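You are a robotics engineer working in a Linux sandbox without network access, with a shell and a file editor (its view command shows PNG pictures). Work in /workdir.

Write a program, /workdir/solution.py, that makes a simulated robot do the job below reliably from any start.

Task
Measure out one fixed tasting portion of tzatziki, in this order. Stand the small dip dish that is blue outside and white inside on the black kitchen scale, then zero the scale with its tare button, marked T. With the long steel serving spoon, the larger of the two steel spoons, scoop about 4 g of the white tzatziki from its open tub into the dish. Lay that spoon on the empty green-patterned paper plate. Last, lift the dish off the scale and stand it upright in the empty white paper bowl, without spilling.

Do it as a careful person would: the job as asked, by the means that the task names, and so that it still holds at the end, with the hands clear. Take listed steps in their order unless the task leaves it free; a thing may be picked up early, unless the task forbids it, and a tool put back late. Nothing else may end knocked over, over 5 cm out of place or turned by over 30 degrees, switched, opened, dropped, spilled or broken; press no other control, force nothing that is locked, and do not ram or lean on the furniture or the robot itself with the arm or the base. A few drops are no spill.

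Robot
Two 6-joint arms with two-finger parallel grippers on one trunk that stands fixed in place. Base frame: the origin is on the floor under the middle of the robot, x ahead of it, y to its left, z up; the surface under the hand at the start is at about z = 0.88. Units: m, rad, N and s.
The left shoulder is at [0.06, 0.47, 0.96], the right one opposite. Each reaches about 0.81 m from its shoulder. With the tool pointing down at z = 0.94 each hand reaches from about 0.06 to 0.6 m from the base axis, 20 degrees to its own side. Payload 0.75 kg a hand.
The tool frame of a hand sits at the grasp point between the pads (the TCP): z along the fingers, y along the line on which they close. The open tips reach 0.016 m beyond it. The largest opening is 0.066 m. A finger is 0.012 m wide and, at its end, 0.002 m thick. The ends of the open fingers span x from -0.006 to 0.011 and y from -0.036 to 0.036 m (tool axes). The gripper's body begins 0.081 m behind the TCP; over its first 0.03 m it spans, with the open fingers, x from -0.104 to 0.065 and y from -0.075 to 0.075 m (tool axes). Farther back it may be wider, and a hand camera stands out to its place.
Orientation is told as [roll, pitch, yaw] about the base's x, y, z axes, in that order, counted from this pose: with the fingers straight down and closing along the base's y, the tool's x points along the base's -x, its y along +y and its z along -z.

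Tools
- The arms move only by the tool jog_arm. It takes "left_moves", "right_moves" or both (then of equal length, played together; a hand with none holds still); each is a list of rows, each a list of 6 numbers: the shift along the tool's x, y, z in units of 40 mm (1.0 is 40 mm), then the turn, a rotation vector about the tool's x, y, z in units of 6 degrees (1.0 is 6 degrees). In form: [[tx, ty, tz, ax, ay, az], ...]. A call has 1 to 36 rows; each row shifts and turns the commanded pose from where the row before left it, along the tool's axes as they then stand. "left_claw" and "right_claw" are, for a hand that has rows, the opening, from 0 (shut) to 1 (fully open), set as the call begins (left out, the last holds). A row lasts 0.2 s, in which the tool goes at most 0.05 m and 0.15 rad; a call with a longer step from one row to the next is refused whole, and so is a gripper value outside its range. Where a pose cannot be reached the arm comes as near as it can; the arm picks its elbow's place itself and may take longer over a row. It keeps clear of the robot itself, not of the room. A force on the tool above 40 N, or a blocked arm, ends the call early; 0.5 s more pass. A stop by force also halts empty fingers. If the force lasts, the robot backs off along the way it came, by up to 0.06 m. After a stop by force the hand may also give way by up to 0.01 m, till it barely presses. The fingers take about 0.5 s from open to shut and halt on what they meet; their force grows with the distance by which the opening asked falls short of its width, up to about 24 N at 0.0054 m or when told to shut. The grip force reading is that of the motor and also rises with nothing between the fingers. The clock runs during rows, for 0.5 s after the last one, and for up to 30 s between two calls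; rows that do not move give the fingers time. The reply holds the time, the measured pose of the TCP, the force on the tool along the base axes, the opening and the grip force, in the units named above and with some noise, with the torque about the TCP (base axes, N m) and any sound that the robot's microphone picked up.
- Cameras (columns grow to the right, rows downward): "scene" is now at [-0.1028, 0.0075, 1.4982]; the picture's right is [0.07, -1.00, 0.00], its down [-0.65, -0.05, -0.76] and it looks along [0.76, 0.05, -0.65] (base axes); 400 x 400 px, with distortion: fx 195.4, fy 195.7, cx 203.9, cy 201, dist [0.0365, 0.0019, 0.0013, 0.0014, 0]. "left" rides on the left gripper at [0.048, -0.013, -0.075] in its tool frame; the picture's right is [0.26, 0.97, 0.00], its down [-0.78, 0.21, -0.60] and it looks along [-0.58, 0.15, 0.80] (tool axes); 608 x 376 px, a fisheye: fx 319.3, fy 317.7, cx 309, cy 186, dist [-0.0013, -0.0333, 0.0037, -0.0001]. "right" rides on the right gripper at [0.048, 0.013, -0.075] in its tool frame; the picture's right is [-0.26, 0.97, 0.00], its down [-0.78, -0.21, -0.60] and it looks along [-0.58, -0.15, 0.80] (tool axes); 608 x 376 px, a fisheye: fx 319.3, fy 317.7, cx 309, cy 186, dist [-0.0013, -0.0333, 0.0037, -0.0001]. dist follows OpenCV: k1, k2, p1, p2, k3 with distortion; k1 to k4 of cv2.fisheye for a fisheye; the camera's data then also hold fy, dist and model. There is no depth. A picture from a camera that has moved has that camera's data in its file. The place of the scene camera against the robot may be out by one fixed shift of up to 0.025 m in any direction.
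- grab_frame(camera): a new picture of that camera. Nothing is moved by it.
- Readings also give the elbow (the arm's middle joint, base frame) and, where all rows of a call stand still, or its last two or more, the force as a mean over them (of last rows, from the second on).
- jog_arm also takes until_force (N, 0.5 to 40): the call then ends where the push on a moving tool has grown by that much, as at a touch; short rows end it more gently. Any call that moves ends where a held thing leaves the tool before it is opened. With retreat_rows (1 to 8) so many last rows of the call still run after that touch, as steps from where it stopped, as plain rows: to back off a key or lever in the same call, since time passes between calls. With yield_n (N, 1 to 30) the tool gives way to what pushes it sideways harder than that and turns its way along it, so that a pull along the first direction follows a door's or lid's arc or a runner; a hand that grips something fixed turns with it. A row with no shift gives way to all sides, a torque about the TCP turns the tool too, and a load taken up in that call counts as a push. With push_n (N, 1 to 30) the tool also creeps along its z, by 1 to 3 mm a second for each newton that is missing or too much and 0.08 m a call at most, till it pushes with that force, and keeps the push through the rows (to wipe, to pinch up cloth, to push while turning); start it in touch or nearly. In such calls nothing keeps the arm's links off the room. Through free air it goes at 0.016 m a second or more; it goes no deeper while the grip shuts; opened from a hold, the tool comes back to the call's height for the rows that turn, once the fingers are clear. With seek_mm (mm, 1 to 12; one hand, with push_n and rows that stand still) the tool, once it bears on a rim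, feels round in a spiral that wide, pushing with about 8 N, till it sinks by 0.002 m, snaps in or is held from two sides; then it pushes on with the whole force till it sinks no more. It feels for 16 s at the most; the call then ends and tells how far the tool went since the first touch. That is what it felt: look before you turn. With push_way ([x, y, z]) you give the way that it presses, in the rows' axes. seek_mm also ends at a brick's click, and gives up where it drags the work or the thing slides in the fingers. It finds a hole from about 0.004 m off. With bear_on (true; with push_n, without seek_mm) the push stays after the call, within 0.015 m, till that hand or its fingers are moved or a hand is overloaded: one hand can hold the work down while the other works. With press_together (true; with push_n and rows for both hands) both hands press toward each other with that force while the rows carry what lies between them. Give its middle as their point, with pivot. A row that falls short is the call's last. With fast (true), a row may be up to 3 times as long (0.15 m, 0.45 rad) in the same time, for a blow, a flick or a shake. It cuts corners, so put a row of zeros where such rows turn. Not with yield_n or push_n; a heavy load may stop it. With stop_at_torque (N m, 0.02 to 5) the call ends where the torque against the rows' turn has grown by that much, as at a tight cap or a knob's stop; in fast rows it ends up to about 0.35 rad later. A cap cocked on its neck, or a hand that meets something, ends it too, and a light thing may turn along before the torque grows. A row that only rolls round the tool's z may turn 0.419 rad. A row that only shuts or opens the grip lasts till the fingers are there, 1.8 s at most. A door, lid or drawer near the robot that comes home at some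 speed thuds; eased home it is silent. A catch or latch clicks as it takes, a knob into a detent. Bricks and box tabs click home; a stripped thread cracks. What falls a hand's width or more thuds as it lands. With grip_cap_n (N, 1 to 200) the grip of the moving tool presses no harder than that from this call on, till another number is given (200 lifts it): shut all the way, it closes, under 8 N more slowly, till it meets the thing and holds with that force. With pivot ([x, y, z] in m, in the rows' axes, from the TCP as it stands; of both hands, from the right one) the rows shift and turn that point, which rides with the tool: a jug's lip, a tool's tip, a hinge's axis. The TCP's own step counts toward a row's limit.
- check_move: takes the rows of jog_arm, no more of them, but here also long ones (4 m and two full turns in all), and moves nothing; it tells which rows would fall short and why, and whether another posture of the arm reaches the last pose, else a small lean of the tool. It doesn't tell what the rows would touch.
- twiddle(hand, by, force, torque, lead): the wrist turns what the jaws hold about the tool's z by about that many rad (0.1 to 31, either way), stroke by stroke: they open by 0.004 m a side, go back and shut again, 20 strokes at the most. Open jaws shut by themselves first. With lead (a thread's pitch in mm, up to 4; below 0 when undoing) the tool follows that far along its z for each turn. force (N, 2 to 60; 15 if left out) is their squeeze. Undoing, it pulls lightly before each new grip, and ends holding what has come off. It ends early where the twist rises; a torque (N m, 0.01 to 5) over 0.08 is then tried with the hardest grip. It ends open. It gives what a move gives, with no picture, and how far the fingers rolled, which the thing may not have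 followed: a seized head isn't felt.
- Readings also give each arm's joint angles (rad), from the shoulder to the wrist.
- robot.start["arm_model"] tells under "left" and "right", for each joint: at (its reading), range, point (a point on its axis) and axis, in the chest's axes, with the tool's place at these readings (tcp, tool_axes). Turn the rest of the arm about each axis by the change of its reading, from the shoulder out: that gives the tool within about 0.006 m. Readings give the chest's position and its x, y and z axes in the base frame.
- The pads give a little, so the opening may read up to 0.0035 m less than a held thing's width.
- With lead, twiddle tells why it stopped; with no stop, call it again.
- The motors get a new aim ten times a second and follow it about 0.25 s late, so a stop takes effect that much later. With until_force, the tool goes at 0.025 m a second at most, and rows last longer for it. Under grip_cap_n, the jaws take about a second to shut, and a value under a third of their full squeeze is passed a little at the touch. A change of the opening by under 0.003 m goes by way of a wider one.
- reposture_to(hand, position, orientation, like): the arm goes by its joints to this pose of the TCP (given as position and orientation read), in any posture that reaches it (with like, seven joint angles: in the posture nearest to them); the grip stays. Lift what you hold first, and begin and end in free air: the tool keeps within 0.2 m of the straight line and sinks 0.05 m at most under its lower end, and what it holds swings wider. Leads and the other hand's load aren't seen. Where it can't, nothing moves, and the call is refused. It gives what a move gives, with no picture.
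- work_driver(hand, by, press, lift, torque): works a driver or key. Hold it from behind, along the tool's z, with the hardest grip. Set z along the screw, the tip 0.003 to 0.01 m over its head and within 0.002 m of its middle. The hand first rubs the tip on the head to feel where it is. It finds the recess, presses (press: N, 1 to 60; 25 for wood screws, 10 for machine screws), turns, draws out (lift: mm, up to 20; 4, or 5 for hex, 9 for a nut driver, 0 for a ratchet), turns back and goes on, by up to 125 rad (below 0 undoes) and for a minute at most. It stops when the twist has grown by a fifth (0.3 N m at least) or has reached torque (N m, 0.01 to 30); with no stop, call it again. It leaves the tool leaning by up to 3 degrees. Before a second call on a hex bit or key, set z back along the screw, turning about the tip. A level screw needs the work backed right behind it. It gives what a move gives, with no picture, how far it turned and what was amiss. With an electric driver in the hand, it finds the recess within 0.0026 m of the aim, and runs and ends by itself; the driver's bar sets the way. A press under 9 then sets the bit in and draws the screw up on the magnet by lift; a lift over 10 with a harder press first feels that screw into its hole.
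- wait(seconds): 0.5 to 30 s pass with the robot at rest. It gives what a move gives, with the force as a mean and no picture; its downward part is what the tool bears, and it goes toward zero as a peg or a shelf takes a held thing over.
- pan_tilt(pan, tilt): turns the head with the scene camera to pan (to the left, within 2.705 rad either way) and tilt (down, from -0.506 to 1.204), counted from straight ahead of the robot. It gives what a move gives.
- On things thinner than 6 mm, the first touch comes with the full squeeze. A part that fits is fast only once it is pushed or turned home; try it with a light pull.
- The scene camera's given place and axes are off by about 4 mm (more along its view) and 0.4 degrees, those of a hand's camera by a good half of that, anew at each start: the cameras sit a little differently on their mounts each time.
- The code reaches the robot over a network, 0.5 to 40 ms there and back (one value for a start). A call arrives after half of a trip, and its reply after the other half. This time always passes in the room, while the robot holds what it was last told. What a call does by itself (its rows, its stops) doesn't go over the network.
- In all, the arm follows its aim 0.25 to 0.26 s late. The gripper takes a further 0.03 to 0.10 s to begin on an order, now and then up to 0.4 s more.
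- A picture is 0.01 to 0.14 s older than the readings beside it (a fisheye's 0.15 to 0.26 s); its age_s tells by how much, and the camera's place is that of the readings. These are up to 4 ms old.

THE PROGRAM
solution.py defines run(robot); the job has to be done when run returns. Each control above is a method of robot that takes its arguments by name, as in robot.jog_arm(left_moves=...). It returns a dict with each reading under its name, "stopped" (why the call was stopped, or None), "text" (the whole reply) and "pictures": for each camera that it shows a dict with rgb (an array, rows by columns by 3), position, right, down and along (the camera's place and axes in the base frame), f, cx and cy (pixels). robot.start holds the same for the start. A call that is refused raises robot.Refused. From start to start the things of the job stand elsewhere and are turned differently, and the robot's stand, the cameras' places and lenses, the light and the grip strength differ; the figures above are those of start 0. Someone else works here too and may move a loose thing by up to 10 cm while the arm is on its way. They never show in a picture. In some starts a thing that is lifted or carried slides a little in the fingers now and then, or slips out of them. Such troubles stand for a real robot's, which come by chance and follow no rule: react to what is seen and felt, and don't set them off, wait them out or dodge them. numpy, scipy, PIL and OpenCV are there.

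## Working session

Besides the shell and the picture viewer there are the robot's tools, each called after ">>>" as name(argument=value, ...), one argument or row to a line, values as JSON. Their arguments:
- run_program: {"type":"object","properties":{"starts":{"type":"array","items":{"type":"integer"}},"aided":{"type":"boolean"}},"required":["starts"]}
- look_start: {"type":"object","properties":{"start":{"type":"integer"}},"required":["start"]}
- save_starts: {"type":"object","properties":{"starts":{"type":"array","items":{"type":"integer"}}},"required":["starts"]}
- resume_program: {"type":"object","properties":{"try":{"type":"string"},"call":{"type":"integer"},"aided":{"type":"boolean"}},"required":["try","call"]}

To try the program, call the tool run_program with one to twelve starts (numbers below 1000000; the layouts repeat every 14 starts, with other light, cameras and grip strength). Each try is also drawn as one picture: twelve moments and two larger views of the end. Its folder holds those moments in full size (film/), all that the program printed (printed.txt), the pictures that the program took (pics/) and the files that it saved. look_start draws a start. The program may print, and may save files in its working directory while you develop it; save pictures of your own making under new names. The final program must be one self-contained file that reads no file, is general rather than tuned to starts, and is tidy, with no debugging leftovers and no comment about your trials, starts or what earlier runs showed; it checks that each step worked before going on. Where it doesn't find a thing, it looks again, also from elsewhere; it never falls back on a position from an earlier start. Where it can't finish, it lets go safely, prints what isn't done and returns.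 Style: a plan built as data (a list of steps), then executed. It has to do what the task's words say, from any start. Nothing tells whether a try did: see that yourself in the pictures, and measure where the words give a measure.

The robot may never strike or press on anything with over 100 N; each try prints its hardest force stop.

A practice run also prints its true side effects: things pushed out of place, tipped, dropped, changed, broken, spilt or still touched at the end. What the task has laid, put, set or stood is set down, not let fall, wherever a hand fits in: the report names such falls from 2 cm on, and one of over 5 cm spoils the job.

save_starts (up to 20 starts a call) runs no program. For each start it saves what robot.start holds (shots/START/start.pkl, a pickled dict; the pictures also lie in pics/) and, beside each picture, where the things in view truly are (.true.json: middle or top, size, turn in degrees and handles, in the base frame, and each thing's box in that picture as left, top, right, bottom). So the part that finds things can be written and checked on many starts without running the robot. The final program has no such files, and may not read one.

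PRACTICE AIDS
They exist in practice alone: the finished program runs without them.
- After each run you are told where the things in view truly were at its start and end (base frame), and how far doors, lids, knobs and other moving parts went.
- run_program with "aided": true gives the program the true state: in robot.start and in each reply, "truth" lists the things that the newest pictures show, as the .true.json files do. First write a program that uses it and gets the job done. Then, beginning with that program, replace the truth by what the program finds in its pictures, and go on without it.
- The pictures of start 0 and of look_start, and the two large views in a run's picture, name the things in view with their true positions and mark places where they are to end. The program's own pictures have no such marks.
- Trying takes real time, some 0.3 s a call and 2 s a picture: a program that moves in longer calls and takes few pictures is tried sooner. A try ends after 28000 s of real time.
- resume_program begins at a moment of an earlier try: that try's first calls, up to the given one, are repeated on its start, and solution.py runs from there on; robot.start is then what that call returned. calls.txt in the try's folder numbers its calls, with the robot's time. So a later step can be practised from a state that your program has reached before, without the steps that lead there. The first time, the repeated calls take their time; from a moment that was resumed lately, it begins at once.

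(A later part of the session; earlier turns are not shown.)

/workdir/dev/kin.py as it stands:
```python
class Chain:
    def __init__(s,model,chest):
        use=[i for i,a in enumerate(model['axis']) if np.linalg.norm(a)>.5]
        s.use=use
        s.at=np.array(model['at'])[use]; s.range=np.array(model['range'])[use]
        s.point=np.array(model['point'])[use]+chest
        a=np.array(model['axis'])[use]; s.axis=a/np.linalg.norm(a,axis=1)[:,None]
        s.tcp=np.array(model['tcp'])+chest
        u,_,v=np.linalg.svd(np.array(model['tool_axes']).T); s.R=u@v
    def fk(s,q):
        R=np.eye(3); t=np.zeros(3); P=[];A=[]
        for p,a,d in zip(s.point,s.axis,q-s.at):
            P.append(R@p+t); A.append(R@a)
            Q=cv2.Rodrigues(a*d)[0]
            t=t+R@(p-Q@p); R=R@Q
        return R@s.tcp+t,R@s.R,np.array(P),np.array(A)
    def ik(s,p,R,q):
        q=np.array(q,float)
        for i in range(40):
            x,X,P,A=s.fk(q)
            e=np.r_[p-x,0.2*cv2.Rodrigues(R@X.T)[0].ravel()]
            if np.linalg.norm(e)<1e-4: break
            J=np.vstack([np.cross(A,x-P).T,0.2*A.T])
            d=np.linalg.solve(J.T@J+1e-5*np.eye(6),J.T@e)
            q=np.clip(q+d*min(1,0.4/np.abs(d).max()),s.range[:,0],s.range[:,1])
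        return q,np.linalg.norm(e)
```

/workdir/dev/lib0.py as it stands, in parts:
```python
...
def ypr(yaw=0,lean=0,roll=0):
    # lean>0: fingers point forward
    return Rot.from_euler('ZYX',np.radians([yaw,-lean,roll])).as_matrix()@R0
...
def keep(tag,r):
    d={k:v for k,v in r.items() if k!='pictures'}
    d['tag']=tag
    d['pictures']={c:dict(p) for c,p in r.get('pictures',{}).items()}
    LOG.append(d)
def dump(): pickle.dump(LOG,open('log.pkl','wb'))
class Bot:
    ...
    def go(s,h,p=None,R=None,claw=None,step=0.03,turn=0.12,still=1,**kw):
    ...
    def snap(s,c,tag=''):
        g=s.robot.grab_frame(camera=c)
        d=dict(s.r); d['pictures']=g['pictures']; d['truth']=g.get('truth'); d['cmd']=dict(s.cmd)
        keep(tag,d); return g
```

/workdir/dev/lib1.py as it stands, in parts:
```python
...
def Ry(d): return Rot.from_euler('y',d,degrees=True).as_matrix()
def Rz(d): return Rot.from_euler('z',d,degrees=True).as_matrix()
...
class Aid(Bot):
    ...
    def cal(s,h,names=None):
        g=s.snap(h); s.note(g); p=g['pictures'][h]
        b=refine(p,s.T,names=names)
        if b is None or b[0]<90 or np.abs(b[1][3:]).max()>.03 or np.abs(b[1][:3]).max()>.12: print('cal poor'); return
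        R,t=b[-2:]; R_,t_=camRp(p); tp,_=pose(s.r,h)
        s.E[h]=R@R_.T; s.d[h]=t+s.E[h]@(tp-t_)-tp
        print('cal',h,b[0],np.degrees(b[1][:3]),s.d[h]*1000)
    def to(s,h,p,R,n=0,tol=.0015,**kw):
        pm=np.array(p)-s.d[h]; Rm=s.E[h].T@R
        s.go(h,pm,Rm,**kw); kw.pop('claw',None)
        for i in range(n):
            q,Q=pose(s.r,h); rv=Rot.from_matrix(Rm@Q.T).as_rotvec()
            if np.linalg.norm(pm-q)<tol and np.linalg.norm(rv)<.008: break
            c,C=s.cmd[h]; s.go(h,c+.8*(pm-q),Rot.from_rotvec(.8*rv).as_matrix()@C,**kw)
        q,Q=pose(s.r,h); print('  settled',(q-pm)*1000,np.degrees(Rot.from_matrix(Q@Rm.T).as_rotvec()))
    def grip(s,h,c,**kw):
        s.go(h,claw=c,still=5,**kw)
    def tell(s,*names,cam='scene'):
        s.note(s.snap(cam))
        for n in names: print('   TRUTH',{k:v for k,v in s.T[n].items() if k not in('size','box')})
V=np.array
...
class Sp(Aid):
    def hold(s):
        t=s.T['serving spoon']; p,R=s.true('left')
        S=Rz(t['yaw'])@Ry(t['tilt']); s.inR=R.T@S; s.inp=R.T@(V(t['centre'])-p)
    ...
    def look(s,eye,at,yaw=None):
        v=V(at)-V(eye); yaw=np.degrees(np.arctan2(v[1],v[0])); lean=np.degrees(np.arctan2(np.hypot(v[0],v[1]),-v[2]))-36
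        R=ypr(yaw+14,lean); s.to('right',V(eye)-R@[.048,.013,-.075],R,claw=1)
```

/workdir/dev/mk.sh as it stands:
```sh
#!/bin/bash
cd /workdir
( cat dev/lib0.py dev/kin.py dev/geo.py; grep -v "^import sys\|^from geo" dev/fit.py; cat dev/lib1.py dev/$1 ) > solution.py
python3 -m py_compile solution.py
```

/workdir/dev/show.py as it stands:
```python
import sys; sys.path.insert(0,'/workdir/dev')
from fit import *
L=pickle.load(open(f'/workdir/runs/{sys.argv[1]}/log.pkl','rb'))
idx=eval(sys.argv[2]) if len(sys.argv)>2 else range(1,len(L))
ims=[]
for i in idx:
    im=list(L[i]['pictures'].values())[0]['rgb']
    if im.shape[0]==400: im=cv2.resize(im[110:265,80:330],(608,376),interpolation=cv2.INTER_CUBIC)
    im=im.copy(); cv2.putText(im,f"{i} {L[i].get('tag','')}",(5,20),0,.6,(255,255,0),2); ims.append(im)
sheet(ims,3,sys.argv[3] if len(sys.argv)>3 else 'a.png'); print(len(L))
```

View /workdir/view/a.png

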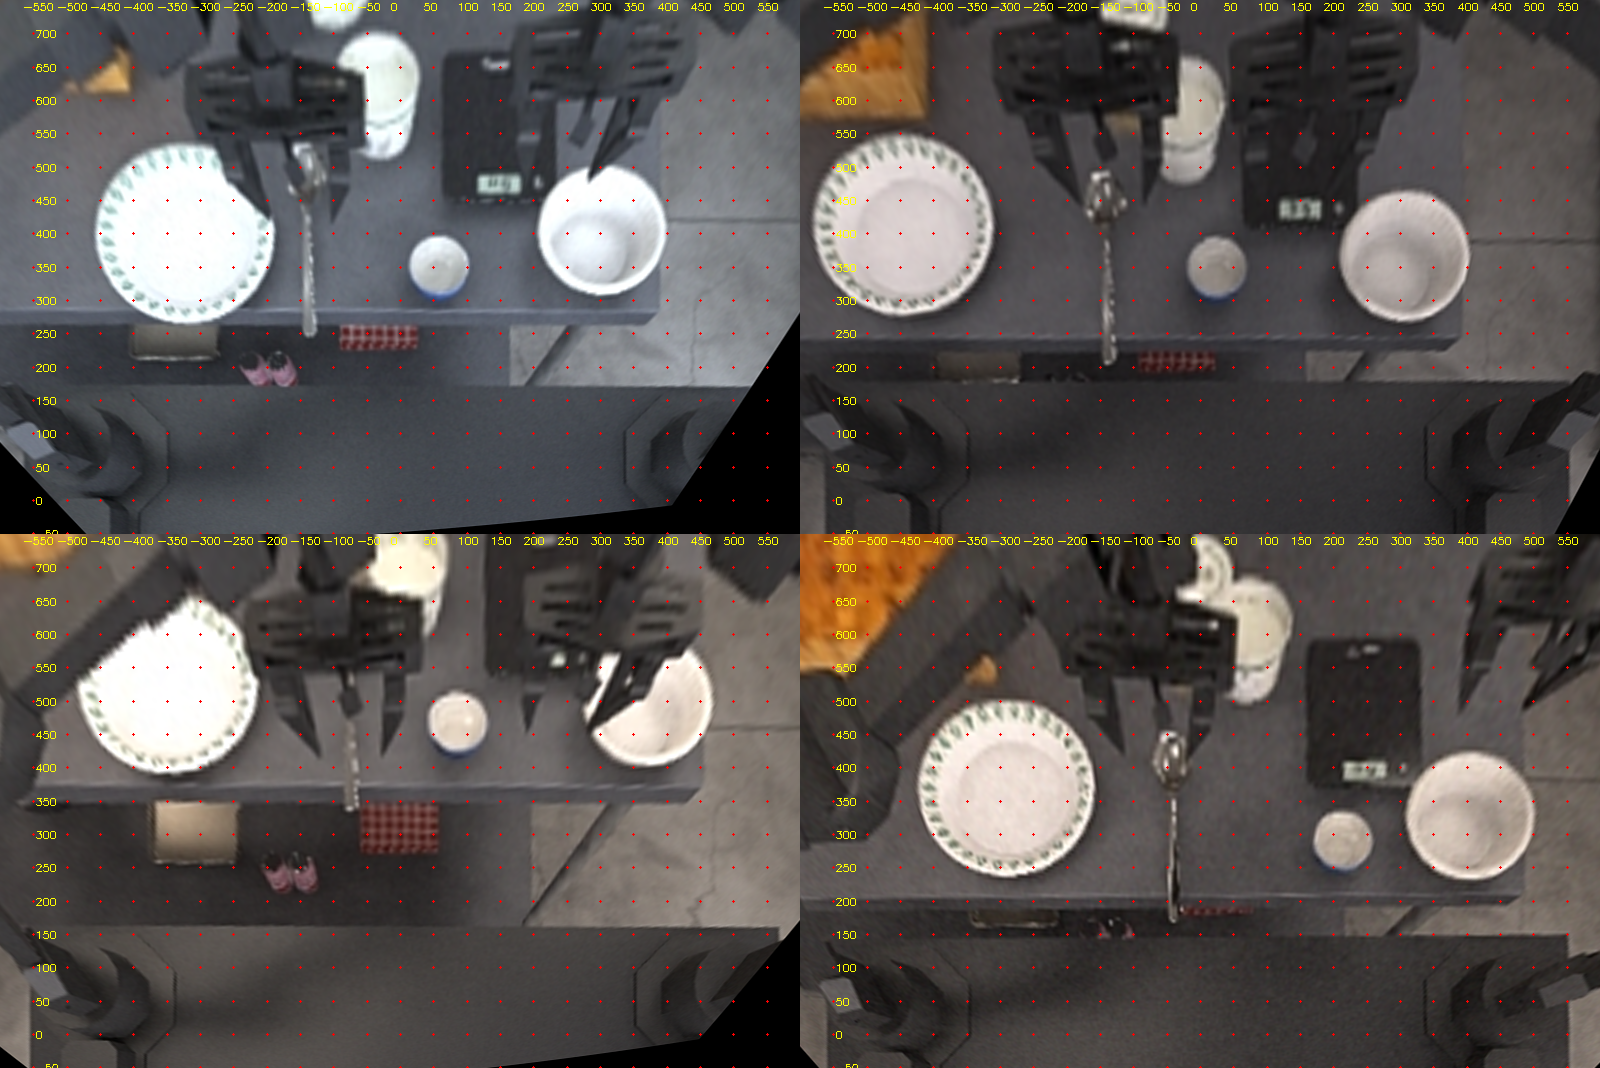

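>>> run_program(
  starts=[1,3,11],
  aided=true,
)

```text
start 1: the program ran to its end; ended at 7 s after 18 calls; force stops 0; side effects: none; picture: runs/016_start1/film.png
truly, at the start (base frame, m): dip dish middle [0.302, -0.028, 0.895], turned 179.0 degrees; kitchen scale pan top [0.498, -0.15, 0.898], turned -90.0 degrees; kitchen scale tare button middle [0.394, -0.205, 0.899], slid to -0.0 (shut 0.0, open 0.002); serving spoon middle [0.315, 0.133, 0.89], turned 0.0 degrees; tzatziki tub middle [0.496, 0.02, 0.914], turned 97.0 degrees; paper plate middle [0.371, 0.425, 0.891], turned -17.0 degrees; paper bowl middle [0.31, -0.29, 0.901], turned -90.0 degrees; kitchen scale middle [0.48, -0.15, 0.889], turned -90.0 degrees
truly, at the end (base frame, m): dip dish middle [0.302, -0.028, 0.895], turned 179.0 degrees; kitchen scale pan top [0.498, -0.15, 0.898], turned -90.0 degrees; kitchen scale tare button middle [0.394, -0.205, 0.899], slid to -0.0 (shut 0.0, open 0.002); serving spoon middle [0.315, 0.133, 0.89], turned 0.0 degrees; tzatziki tub middle [0.496, 0.02, 0.914], turned 97.0 degrees; paper plate middle [0.371, 0.425, 0.891], turned -17.0 degrees; paper bowl middle [0.31, -0.29, 0.901], turned -90.0 degrees; kitchen scale middle [0.48, -0.15, 0.889], turned -90.0 degrees
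truly, parts that move: kitchen scale tare button slides from 0 (shut) to 2 (open) mm: -0 at the start, -0 to -0 on the way, -0 at the end
right t 2.5 to [ 0.3  -0.35  1.1 ] err mm [ 3.8  2.  -2.6] deg [0.3 0.6 0.1] F [11.0, 6.6, 4.8] w 0.0661 0.1
1 0 5 left hand would fall short: row 11 (row 11: the arm would meet the robot's body; short by 0.017 m and 0.0 rad; no clear posture reaches the last pose from here; it does with the tool turned by [0.0, 0.262, 0.0] rad about the base axes)
1 0 15 every row is in reach
1 0 25 every row is in reach
1 -30 5 left hand would fall short: row 11 (row 11: the arm would meet the robot's body; short by 0.017 m and 0.0 rad; no clear posture reaches the last pose from here; it does with the tool turned by [0.122, 0.227, 0.0] rad about the base axes)
1 -30 15 every row is in reach
1 -30 25 every row is in reach
-1 0 5 left hand would fall short: row 4, 5, 6, 7, 8, 9, 10, 11 (row 4: joint 6 at its end (1 is at the shoulder); short by 0.005 m and 0.07 rad; no clear posture reaches the last pose from here; it does with the tool turned by [0.0, 0.262, 0.0] rad about the base ax
-1 0 15 left hand would fall short: row 5, 6, 7, 8, 9, 10, 11 (row 5: joint 6 at its end (1 is at the shoulder); short by 0.019 m and 0.297 rad; no clear posture reaches the last pose from here; it does with the tool turned by [-0.052, 0.175, -0.175] rad about the bas
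-1 0 25 left hand would fall short: row 5, 6, 7, 8, 9, 10, 11 (row 5: joint 6 at its end (1 is at the shoulder); short by 0.014 m and 0.209 rad; another posture of the arm reaches the last pose)
-1 -30 5 left hand would fall short: row 5, 6, 7, 8, 9, 10, 11 (row 5: joint 6 at its end (1 is at the shoulder); short by 0.02 m and 0.279 rad; no clear posture reaches the last pose from here; it does with the tool turned by [0.122, 0.227, 0.0] rad about the base axe
-1 -30 15 left hand would fall short: row 5, 6, 7, 8, 9, 10, 11 (row 5: joint 6 at its end (1 is at the shoulder); short by 0.013 m and 0.175 rad; no clear posture reaches the last pose from here; it does with the tool turned by [0.052, 0.175, -0.175] rad about the base
-1 -30 25 left hand would fall short: row 5, 6, 7, 8, 9, 10, 11 (row 5: joint 6 at its end (1 is at the shoulder); short by 0.005 m and 0.052 rad; another posture of the arm reaches the last pose)
right t 5.6 to [ 0.17 -0.2   1.05] err mm [ 0.9 -1.5  2.6] deg [ 0.3 -0.  -0.5] F [2.4, 5.0, 6.6] w 0.0661 0.0
right t 7.4 to [ 0.2  -0.15  1.  ] err mm [ 1.  -0.7  6.5] deg [ 0.9 -0.6  0.1] F [-0.6, 1.2, 7.2] w 0.0661 0.0

start 3: the program ran to its end; ended at 7 s after 18 calls; force stops 0; side effects: none; picture: runs/016_start3/film.png
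truly, at the start (base frame, m): dip dish middle [0.268, 0.035, 0.895], turned -114.0 degrees; kitchen scale pan top [0.498, -0.1, 0.898], turned -90.0 degrees; kitchen scale tare button middle [0.394, -0.155, 0.899], slid to -0.0 (shut 0.0, open 0.002); serving spoon middle [0.315, 0.183, 0.89], turned 0.0 degrees; tzatziki tub middle [0.51, 0.067, 0.914], turned -167.0 degrees; paper plate middle [0.396, 0.373, 0.891], turned -178.0 degrees; paper bowl middle [0.31, -0.24, 0.901], turned -90.0 degrees; kitchen scale middle [0.48, -0.1, 0.889], turned -90.0 degrees; tzatziki tub lid middle [0.7, 0.15, 0.885], turned -90.0 degrees
truly, at the end (base frame, m): dip dish middle [0.268, 0.035, 0.895], turned -114.0 degrees; kitchen scale pan top [0.498, -0.1, 0.898], turned -90.0 degrees; kitchen scale tare button middle [0.394, -0.155, 0.899], slid to -0.0 (shut 0.0, open 0.002); serving spoon middle [0.315, 0.183, 0.89], turned 0.0 degrees; tzatziki tub middle [0.51, 0.067, 0.914], turned -167.0 degrees; paper plate middle [0.396, 0.373, 0.891], turned -178.0 degrees; paper bowl middle [0.31, -0.24, 0.901], turned -90.0 degrees; kitchen scale middle [0.48, -0.1, 0.889], turned -90.0 degrees; tzatziki tub lid middle [0.7, 0.15, 0.885], turned -90.0 degrees
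truly, parts that move: kitchen scale tare button slides from 0 (shut) to 2 (open) mm: -0 at the start, -0 to -0 on the way, -0 at the end
d would fall short: row 11 (row 11: the arm would meet the robot's body; short by 0.017 m and 0.0 rad; no clear posture reaches the last pose from here; it does with the tool turned by [0.0, 0.262, 0.0] rad about the base axes)
1 0 15 every row is in reach
1 0 25 every row is in reach
1 -30 5 left hand would fall short: row 11 (row 11: the arm would meet the robot's body; short by 0.019 m and 0.0 rad; no clear posture reaches the last pose from here; it does with the tool turned by [0.14, 0.227, 0.0] rad about the base axes)
1 -30 15 left hand would fall short: row 11 (row 11: the arm would meet the robot's body; short by 0.004 m and 0.0 rad; no clear posture reaches the last pose from here; it does with the tool turned by [0.14, 0.227, 0.0] rad about the base axes)
1 -30 25 every row is in reach
-1 0 5 left hand would fall short: row 4, 5, 6, 7, 8, 9, 10, 11 (row 4: joint 6 at its end (1 is at the shoulder); short by 0.004 m and 0.052 rad; no clear posture reaches the last pose from here; it does with the tool turned by [0.0, 0.262, 0.0] rad about the base a
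-1 0 15 left hand would fall short: row 5, 6, 7, 8, 9, 10, 11 (row 5: joint 6 at its end (1 is at the shoulder); short by 0.024 m and 0.297 rad; no clear posture reaches the last pose from here; it does with the tool turned by [-0.052, 0.175, -0.175] rad about the bas
-1 0 25 left hand would fall short: row 5, 6, 7, 8, 9, 10, 11 (row 5: joint 6 at its end (1 is at the shoulder); short by 0.017 m and 0.192 rad; another posture of the arm reaches the last pose)
-1 -30 5 left hand would fall short: row 5, 6, 7, 8, 9, 10, 11 (row 5: joint 6 at its end (1 is at the shoulder); short by 0.024 m and 0.262 rad; no clear posture reaches the last pose from here; it does with the tool turned by [0.14, 0.227, 0.0] rad about the base axe
-1 -30 15 left hand would fall short: row 5, 6, 7, 8, 9, 10, 11 (row 5: joint 6 at its end (1 is at the shoulder); short by 0.015 m and 0.14 rad; no clear posture reaches the last pose from here; it does with the tool turned by [0.052, 0.175, -0.175] rad about the base 
-1 -30 25 left hand would fall short: row 5, 6, 7, 8, 9, 10, 11 (row 5: joint 6 at its end (1 is at the shoulder); short by 0.003 m and 0.035 rad; another posture of the arm reaches the last pose)
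right t 5.3 to [ 0.17 -0.2   1.05] err mm [-0.9 -0.1  2.1] deg [ 0.5  0.  -0.3] F [2.5, 3.6, 6.7] w 0.066 0.1
right t 7.0 to [ 0.2  -0.15  1.  ] err mm [-0.3 -1.4  4.5] deg [ 0.7 -0.6  0.1] F [-2.5, -1.1, 5.6] w 0.066 0.0

start 11: the program ran to its end; ended at 6 s after 18 calls; force stops 0; side effects: none; picture: runs/016_start11/film.png
truly, at the start (base frame, m): dip dish middle [0.283, -0.212, 0.895], turned 88.0 degrees; kitchen scale pan top [0.498, -0.25, 0.898], turned -90.0 degrees; kitchen scale tare button middle [0.394, -0.305, 0.899], slid to -0.0 (shut 0.0, open 0.002); serving spoon middle [0.315, 0.033, 0.89], turned 0.0 degrees; tzatziki tub middle [0.559, -0.077, 0.914], turned 178.0 degrees; paper plate middle [0.37, 0.277, 0.891], turned 17.0 degrees; paper bowl middle [0.31, -0.39, 0.901], turned -90.0 degrees; kitchen scale middle [0.48, -0.25, 0.889], turned -90.0 degrees; tzatziki tub lid middle [0.7, 0.0, 0.885], turned -90.0 degrees
truly, at the end (base frame, m): dip dish middle [0.283, -0.212, 0.895], turned 88.0 degrees; kitchen scale pan top [0.498, -0.25, 0.898], turned -90.0 degrees; serving spoon middle [0.315, 0.033, 0.89], turned 0.0 degrees; tzatziki tub middle [0.559, -0.077, 0.914], turned 178.0 degrees; paper plate middle [0.37, 0.277, 0.891], turned 17.0 degrees; paper bowl middle [0.31, -0.39, 0.901], turned -90.0 degrees; kitchen scale middle [0.48, -0.25, 0.889], turned -90.0 degrees; tzatziki tub lid middle [0.7, 0.0, 0.885], turned -90.0 degrees
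truly, parts that move: kitchen scale tare button slides from 0 (shut) to 2 (open) mm: -0 at the start, -0 to -0 on the way, -0 at the end
right t 1.1 to [ 0.3  -0.35  1.1 ] err mm [ 4.1  3.  -3.3] deg [-0.3  0.8  0.1] F [9.8, 6.6, 2.8] w 0.066 0.1
1 0 5 left hand would fall short: row 11 (row 11: the arm would meet the robot's body; short by 0.014 m and 0.0 rad; no clear posture reaches the last pose from here; it does with the tool turned by [0.0, 0.262, 0.0] rad about the base axes)
1 0 15 every row is in reach
1 0 25 every row is in reach
1 -30 5 left hand would fall short: row 11 (row 11: the arm would meet the robot's body; short by 0.015 m and 0.0 rad; no clear posture reaches the last pose from here; it does with the tool turned by [0.14, 0.227, 0.0] rad about the base axes)
1 -30 15 every row is in reach
1 -30 25 every row is in reach
-1 0 5 left hand would fall short: row 5, 6, 7, 8, 9, 10, 11 (row 5: joint 6 at its end (1 is at the shoulder); short by 0.022 m and 0.349 rad; no clear posture reaches the last pose from here; it does with the tool turned by [-0.017, 0.175, -0.192] rad about the bas
-1 0 15 left hand would fall short: row 5, 6, 7, 8, 9, 10, 11 (row 5: joint 6 at its end (1 is at the shoulder); short by 0.017 m and 0.262 rad; another posture of the arm reaches the last pose)
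-1 0 25 left hand would fall short: row 5, 6, 7, 8, 9, 10, 11 (row 5: joint 6 at its end (1 is at the shoulder); short by 0.011 m and 0.157 rad; another posture of the arm reaches the last pose)
-1 -30 5 left hand would fall short: row 5, 6, 7, 8, 9, 10, 11 (row 5: joint 6 at its end (1 is at the shoulder); short by 0.02 m and 0.279 rad; no clear posture reaches the last pose from here; it does with the tool turned by [0.14, 0.227, 0.0] rad about the base axes
-1 -30 15 left hand would fall short: row 5, 6, 7, 8, 9, 10, 11 (row 5: joint 6 at its end (1 is at the shoulder); short by 0.013 m and 0.157 rad; no clear posture reaches the last pose from here; it does with the tool turned by [0.052, 0.175, -0.175] rad about the base
-1 -30 25 left hand would fall short: row 5, 6, 7, 8, 9, 10, 11 (row 5: joint 6 at its end (1 is at the shoulder); short by 0.004 m and 0.035 rad; another posture of the arm reaches the last pose)
right t 4.1 to [ 0.17 -0.2   1.05] err mm [-1.2 -0.3  0.8] deg [-0.3 -0.5 -0.3] F [2.0, 4.1, 6.6] w 0.066 0.1
right t 5.9 to [ 0.2  -0.15  1.  ] err mm [0.7 0.  4.2] deg [ 0.3 -1.   0.2] F [-0.6, -0.1, 6.6] w 0.066 0.1
```

```bash
cd /workdir; cat >> dev/lib1.py <<'EOF'
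def flat(yaw,dip,side=1):
    z=V([1.,0,0]); x=V([0,side,0.]); return Rz(yaw)@Ry(dip)@np.stack([x,np.cross(z,x),z],1)
EOF
cat > dev/e11.py <<'EOF'
def run(robot):
    b=Sp(robot); T=b.T; keep('start',robot.start)
    try: body(b,T)
    finally: dump()
def body(b,T):
    b.go('right',[0.3,-0.35,1.1],ypr()); b.tell()
    sp=V(T['serving spoon']['centre']); sp[2]=.882
    b.go('left',sp+[-.05,0,.15],ypr(0,10)); b.cal('left')
    b.look([sp[0]+.0,sp[1]-.27,1.08],[sp[0]-.03,sp[1],.96])
    g=sp+[-.119,0,0]; G=flat(0,22)
    b.to('left',g+[-.02,0,.14],flat(0,40),claw=.7); b.cal('left')
    b.to('left',g+[-.04,0,.07],G,claw=.7); b.cal('left')
    b.to('left',g-G[:,2]*.045,G,n=3); b.cal('left'); b.snap('right')
    b.to('left',g,G,n=3,step=.015); b.snap('left'); b.snap('right')
    b.grip('left',0); b.tell('serving spoon',cam='right')
    b.to('left',g+[0,0,.05],flat(0,8),step=.01); b.tell('serving spoon',cam='right')
    b.to('left',g+[0,0,.14],flat(0,8),step=.015,n=1); b.tell('serving spoon',cam='right'); b.cal('left'); b.hold(); print('IN HAND',b.inp*1000,b.inR.T,b.r['left_width'])
    c,C=b.cmd['left']
    for k in range(2):
        b.go('left',c+[0,0,.04],C,step=.045,still=0); b.go('left',c,C,step=.045,still=0)
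    for k in range(2):
        b.go('left',c+[0,.04,0],C,step=.045,still=0); b.go('left',c,C,step=.045,still=0)
    b.r=b.robot.wait(seconds=5); b.tell('serving spoon',cam='right'); b.hold(); print('IN HAND',b.inp*1000,b.inR.T,b.r['left_width'])
    b.to('left',g+[0,0,.2],flat(0,30)); b.tell('serving spoon',cam='right'); b.cal('left'); b.hold(); print('IN HAND',b.inp*1000,b.inR.T,b.r['left_width'])
    b.to('left',g+[0,0,.14],flat(0,8)@Rz(50)); b.r=b.robot.wait(seconds=3); b.tell('serving spoon',cam='right'); b.hold(); print('IN HAND',b.inp*1000,b.inR.T,b.r['left_width'])
    b.to('left',g+[0,0,.14],flat(0,8)); b.tell('serving spoon',cam='right'); b.cal('left'); b.hold(); print('IN HAND',b.inp*1000,b.inR.T,b.r['left_width'])
EOF
dev/mk.sh e11.py
```

```text
(no output)
```

>>> run_program(
  starts=[0],
  aided=true,
)

```text
start 0: the program ran to its end; ended at 50 s after 46 calls; force stops 0; side effects: serving spoon is still touched; picture: runs/017_start0/film.png
truly, at the start (base frame, m): dip dish middle [0.316, -0.06, 0.895], turned 111.0 degrees; kitchen scale pan top [0.548, -0.15, 0.898], turned -90.0 degrees; kitchen scale tare button middle [0.444, -0.205, 0.899], slid to -0.0 (shut 0.0, open 0.002); serving spoon middle [0.365, 0.133, 0.89], turned 0.0 degrees; tzatziki tub middle [0.544, 0.027, 0.914], turned -4.0 degrees; paper plate middle [0.368, 0.309, 0.891], turned 1.0 degrees; paper bowl middle [0.36, -0.29, 0.901], turned -90.0 degrees; kitchen scale middle [0.53, -0.15, 0.889], turned -90.0 degrees
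truly, at the end (base frame, m): dip dish middle [0.316, -0.06, 0.895], turned 111.0 degrees; serving spoon middle [0.361, 0.117, 1.006], turned -9.0 degrees; tzatziki tub middle [0.544, 0.027, 0.914], turned -4.0 degrees; paper plate middle [0.368, 0.309, 0.891], turned 1.0 degrees; paper bowl middle [0.36, -0.29, 0.901], turned -90.0 degrees; kitchen scale middle [0.53, -0.15, 0.889], turned -90.0 degrees
truly, parts that move: kitchen scale tare button slides from 0 (shut) to 2 (open) mm: -0 at the start, -0 to -0 on the way, -0 at the end
6 to [0.233 0.121 1.063] err mm [ -0.5   1.  -12.1] deg [ 1.5 -0.5  0.3] F [1.8, 1.5, -9.6] w 0.002 23.9
left t 29.4 to [0.233 0.121 1.023] err mm [-1.7  1.5  6. ] deg [-0.9 -0.2  0.8] F [0.6, -4.2, 5.5] w 0.002 23.8
left t 30.1 to [0.233 0.121 1.063] err mm [-3.   0.6 -9.3] deg [ 1.5 -0.5  0.3] F [2.3, 3.0, -9.4] w 0.002 24.0
left t 30.8 to [0.233 0.121 1.023] err mm [-3.4 -0.4  6.1] deg [-0.9 -0.2  0.7] F [-0.6, -3.3, 4.0] w 0.002 24.5
left t 31.6 to [0.233 0.161 1.023] err mm [-5.3 -6.5 -3.1] deg [ 0.6 -0.5  0.3] F [0.3, -12.8, -4.5] w 0.002 23.9
left t 32.3 to [0.233 0.121 1.023] err mm [-4.9  1.9  0.1] deg [-0.2 -0.3  0.4] F [-1.2, 13.1, 0.1] w 0.002 23.6
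left t 33.0 to [0.233 0.161 1.023] err mm [-2.6 -5.1 -4. ] deg [ 0.6 -0.5  0.7] F [-1.3, -13.7, -4.8] w 0.002 24.3
left t 33.8 to [0.233 0.121 1.023] err mm [-3.7  2.8 -0. ] deg [-0.2 -0.3  0.3] F [-0.5, 13.3, 0.6] w 0.002 24.4
   TRUTH {'name': 'serving spoon', 'centre': [0.358, 0.132, 1.008], 'yaw': 0.0, 'tilt': 13, 'foot_top_z': [0.968, 1.049], 'handles': [[0.322, 0.132, 1.016]]}
IN HAND [  1.534  -4.114 117.016] [[ 0.004 -0.087  0.996]
 [ 1.     0.029 -0.001]
 [-0.029  0.996  0.087]] 0.002
left t 40.9 to [0.233 0.123 1.077] err mm [-3.1  0.3 -9.7] deg [ 1.6 -0.4 -0. ] F [-0.6, 1.2, -10.4] w 0.002 24.0
  settled [-3.091  0.321 -9.743] [ 1.604 -0.418 -0.036]
   TRUTH {'name': 'serving spoon', 'centre': [0.342, 0.135, 1.005], 'yaw': 1.0, 'tilt': 35, 'foot_top_z': [0.918, 1.091], 'handles': [[0.311, 0.135, 1.026]]}
cal poor
IN HAND [ -0.176  -9.471 119.397] [[-0.002 -0.094  0.996]
 [ 0.999 -0.033 -0.002]
 [ 0.033  0.995  0.094]] 0.002
left t 43.6 to [0.233 0.123 1.017] err mm [ 0.4 -0.6  3.8] deg [-1.5  0.2  0.6] F [0.6, -3.1, 4.1] w 0.002 24.2
  settled [ 0.409 -0.579  3.757] [-1.515  0.176  0.588]
   TRUTH {'name': 'serving spoon', 'centre': [0.359, 0.122, 0.995], 'yaw': -2.0, 'tilt': 51, 'foot_top_z': [0.928, 1.061], 'handles': [[0.324, 0.124, 1.005]]}
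IN HAND [-18.181  -1.18  115.668] [[-0.53  -0.43   0.73 ]
 [ 0.661 -0.75   0.038]
 [ 0.531  0.503  0.682]] 0.002
left t 49.5 to [0.233 0.123 1.017] err mm [0.1 0.3 2.8] deg [-0.1 -0.1  0.2] F [0.3, 0.5, 1.8] w 0.002 23.6
  settled [0.109 0.321 2.757] [-0.106 -0.131  0.19 ]
   TRUTH {'name': 'serving spoon', 'centre': [0.361, 0.117, 1.006], 'yaw': -9.0, 'tilt': 12, 'foot_top_z': [0.966, 1.045], 'handles': [[0.324, 0.123, 1.013]]}
cal poor
IN HAND [-16.656  -2.908 116.328] [[-0.156 -0.074  0.985]
 [ 0.987  0.024  0.158]
 [-0.035  0.997  0.07 ]] 0.002
```

```bash
cd /workdir; grep -h -A2 "IN HAND" runs/017_start0/printed.txt | cut -c1-200; grep -h "TRUTH\|STOP\|cal" runs/017_start0/printed.txt | cut -c1-220; python3 dev/show.py 017_start0 "[i for i in range(3,len(L)) if 'scene' not in L[i]['pictures']][:15]"
```

```text
IN HAND [ -0.432  -3.685 117.882] [[-0.006 -0.073  0.997]
 [ 1.    -0.011  0.005]
 [ 0.01   0.997  0.073]] 0.002
--
IN HAND [  1.534  -4.114 117.016] [[ 0.004 -0.087  0.996]
 [ 1.     0.029 -0.001]
 [-0.029  0.996  0.087]] 0.002
--
IN HAND [ -0.176  -9.471 119.397] [[-0.002 -0.094  0.996]
 [ 0.999 -0.033 -0.002]
 [ 0.033  0.995  0.094]] 0.002
--
IN HAND [-18.181  -1.18  115.668] [[-0.53  -0.43   0.73 ]
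 [ 0.661 -0.75   0.038]
 [ 0.531  0.503  0.682]] 0.002
--
IN HAND [-16.656  -2.908 116.328] [[-0.156 -0.074  0.985]
 [ 0.987  0.024  0.158]
 [-0.035  0.997  0.07 ]] 0.002
cal left 217 [ 1.58   2.069 -0.135] [ 2.968  8.18  -1.349]
cal left 246 [2.364 0.209 1.842] [10.165  7.405 -0.208]
cal left 244 [ 2.121 -0.696  1.985] [12.809  9.621  4.957]
cal poor
   TRUTH {'name': 'serving spoon', 'centre': [0.365, 0.134, 0.89], 'yaw': 0.0, 'tilt': 1, 'foot_top_z': [0.878, 0.902], 'handles': [[0.328, 0.133, 0.89]]}
   TRUTH {'name': 'serving spoon', 'centre': [0.363, 0.135, 0.914], 'yaw': -1.0, 'tilt': 12, 'foot_top_z': [0.876, 0.952], 'handles': [[0.327, 0.135, 0.921]]}
   TRUTH {'name': 'serving spoon', 'centre': [0.362, 0.134, 1.0], 'yaw': 0.0, 'tilt': 12, 'foot_top_z': [0.961, 1.04], 'handles': [[0.325, 0.134, 1.008]]}
cal poor
   TRUTH {'name': 'serving spoon', 'centre': [0.358, 0.132, 1.008], 'yaw': 0.0, 'tilt': 13, 'foot_top_z': [0.968, 1.049], 'handles': [[0.322, 0.132, 1.016]]}
   TRUTH {'name': 'serving spoon', 'centre': [0.342, 0.135, 1.005], 'yaw': 1.0, 'tilt': 35, 'foot_top_z': [0.918, 1.091], 'handles': [[0.311, 0.135, 1.026]]}
cal poor
   TRUTH {'name': 'serving spoon', 'centre': [0.359, 0.122, 0.995], 'yaw': -2.0, 'tilt': 51, 'foot_top_z': [0.928, 1.061], 'handles': [[0.324, 0.124, 1.005]]}
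   TRUTH {'name': 'serving spoon', 'centre': [0.361, 0.117, 1.006], 'yaw': -9.0, 'tilt': 12, 'foot_top_z': [0.966, 1.045], 'handles': [[0.324, 0.123, 1.013]]}
cal poor
19
```

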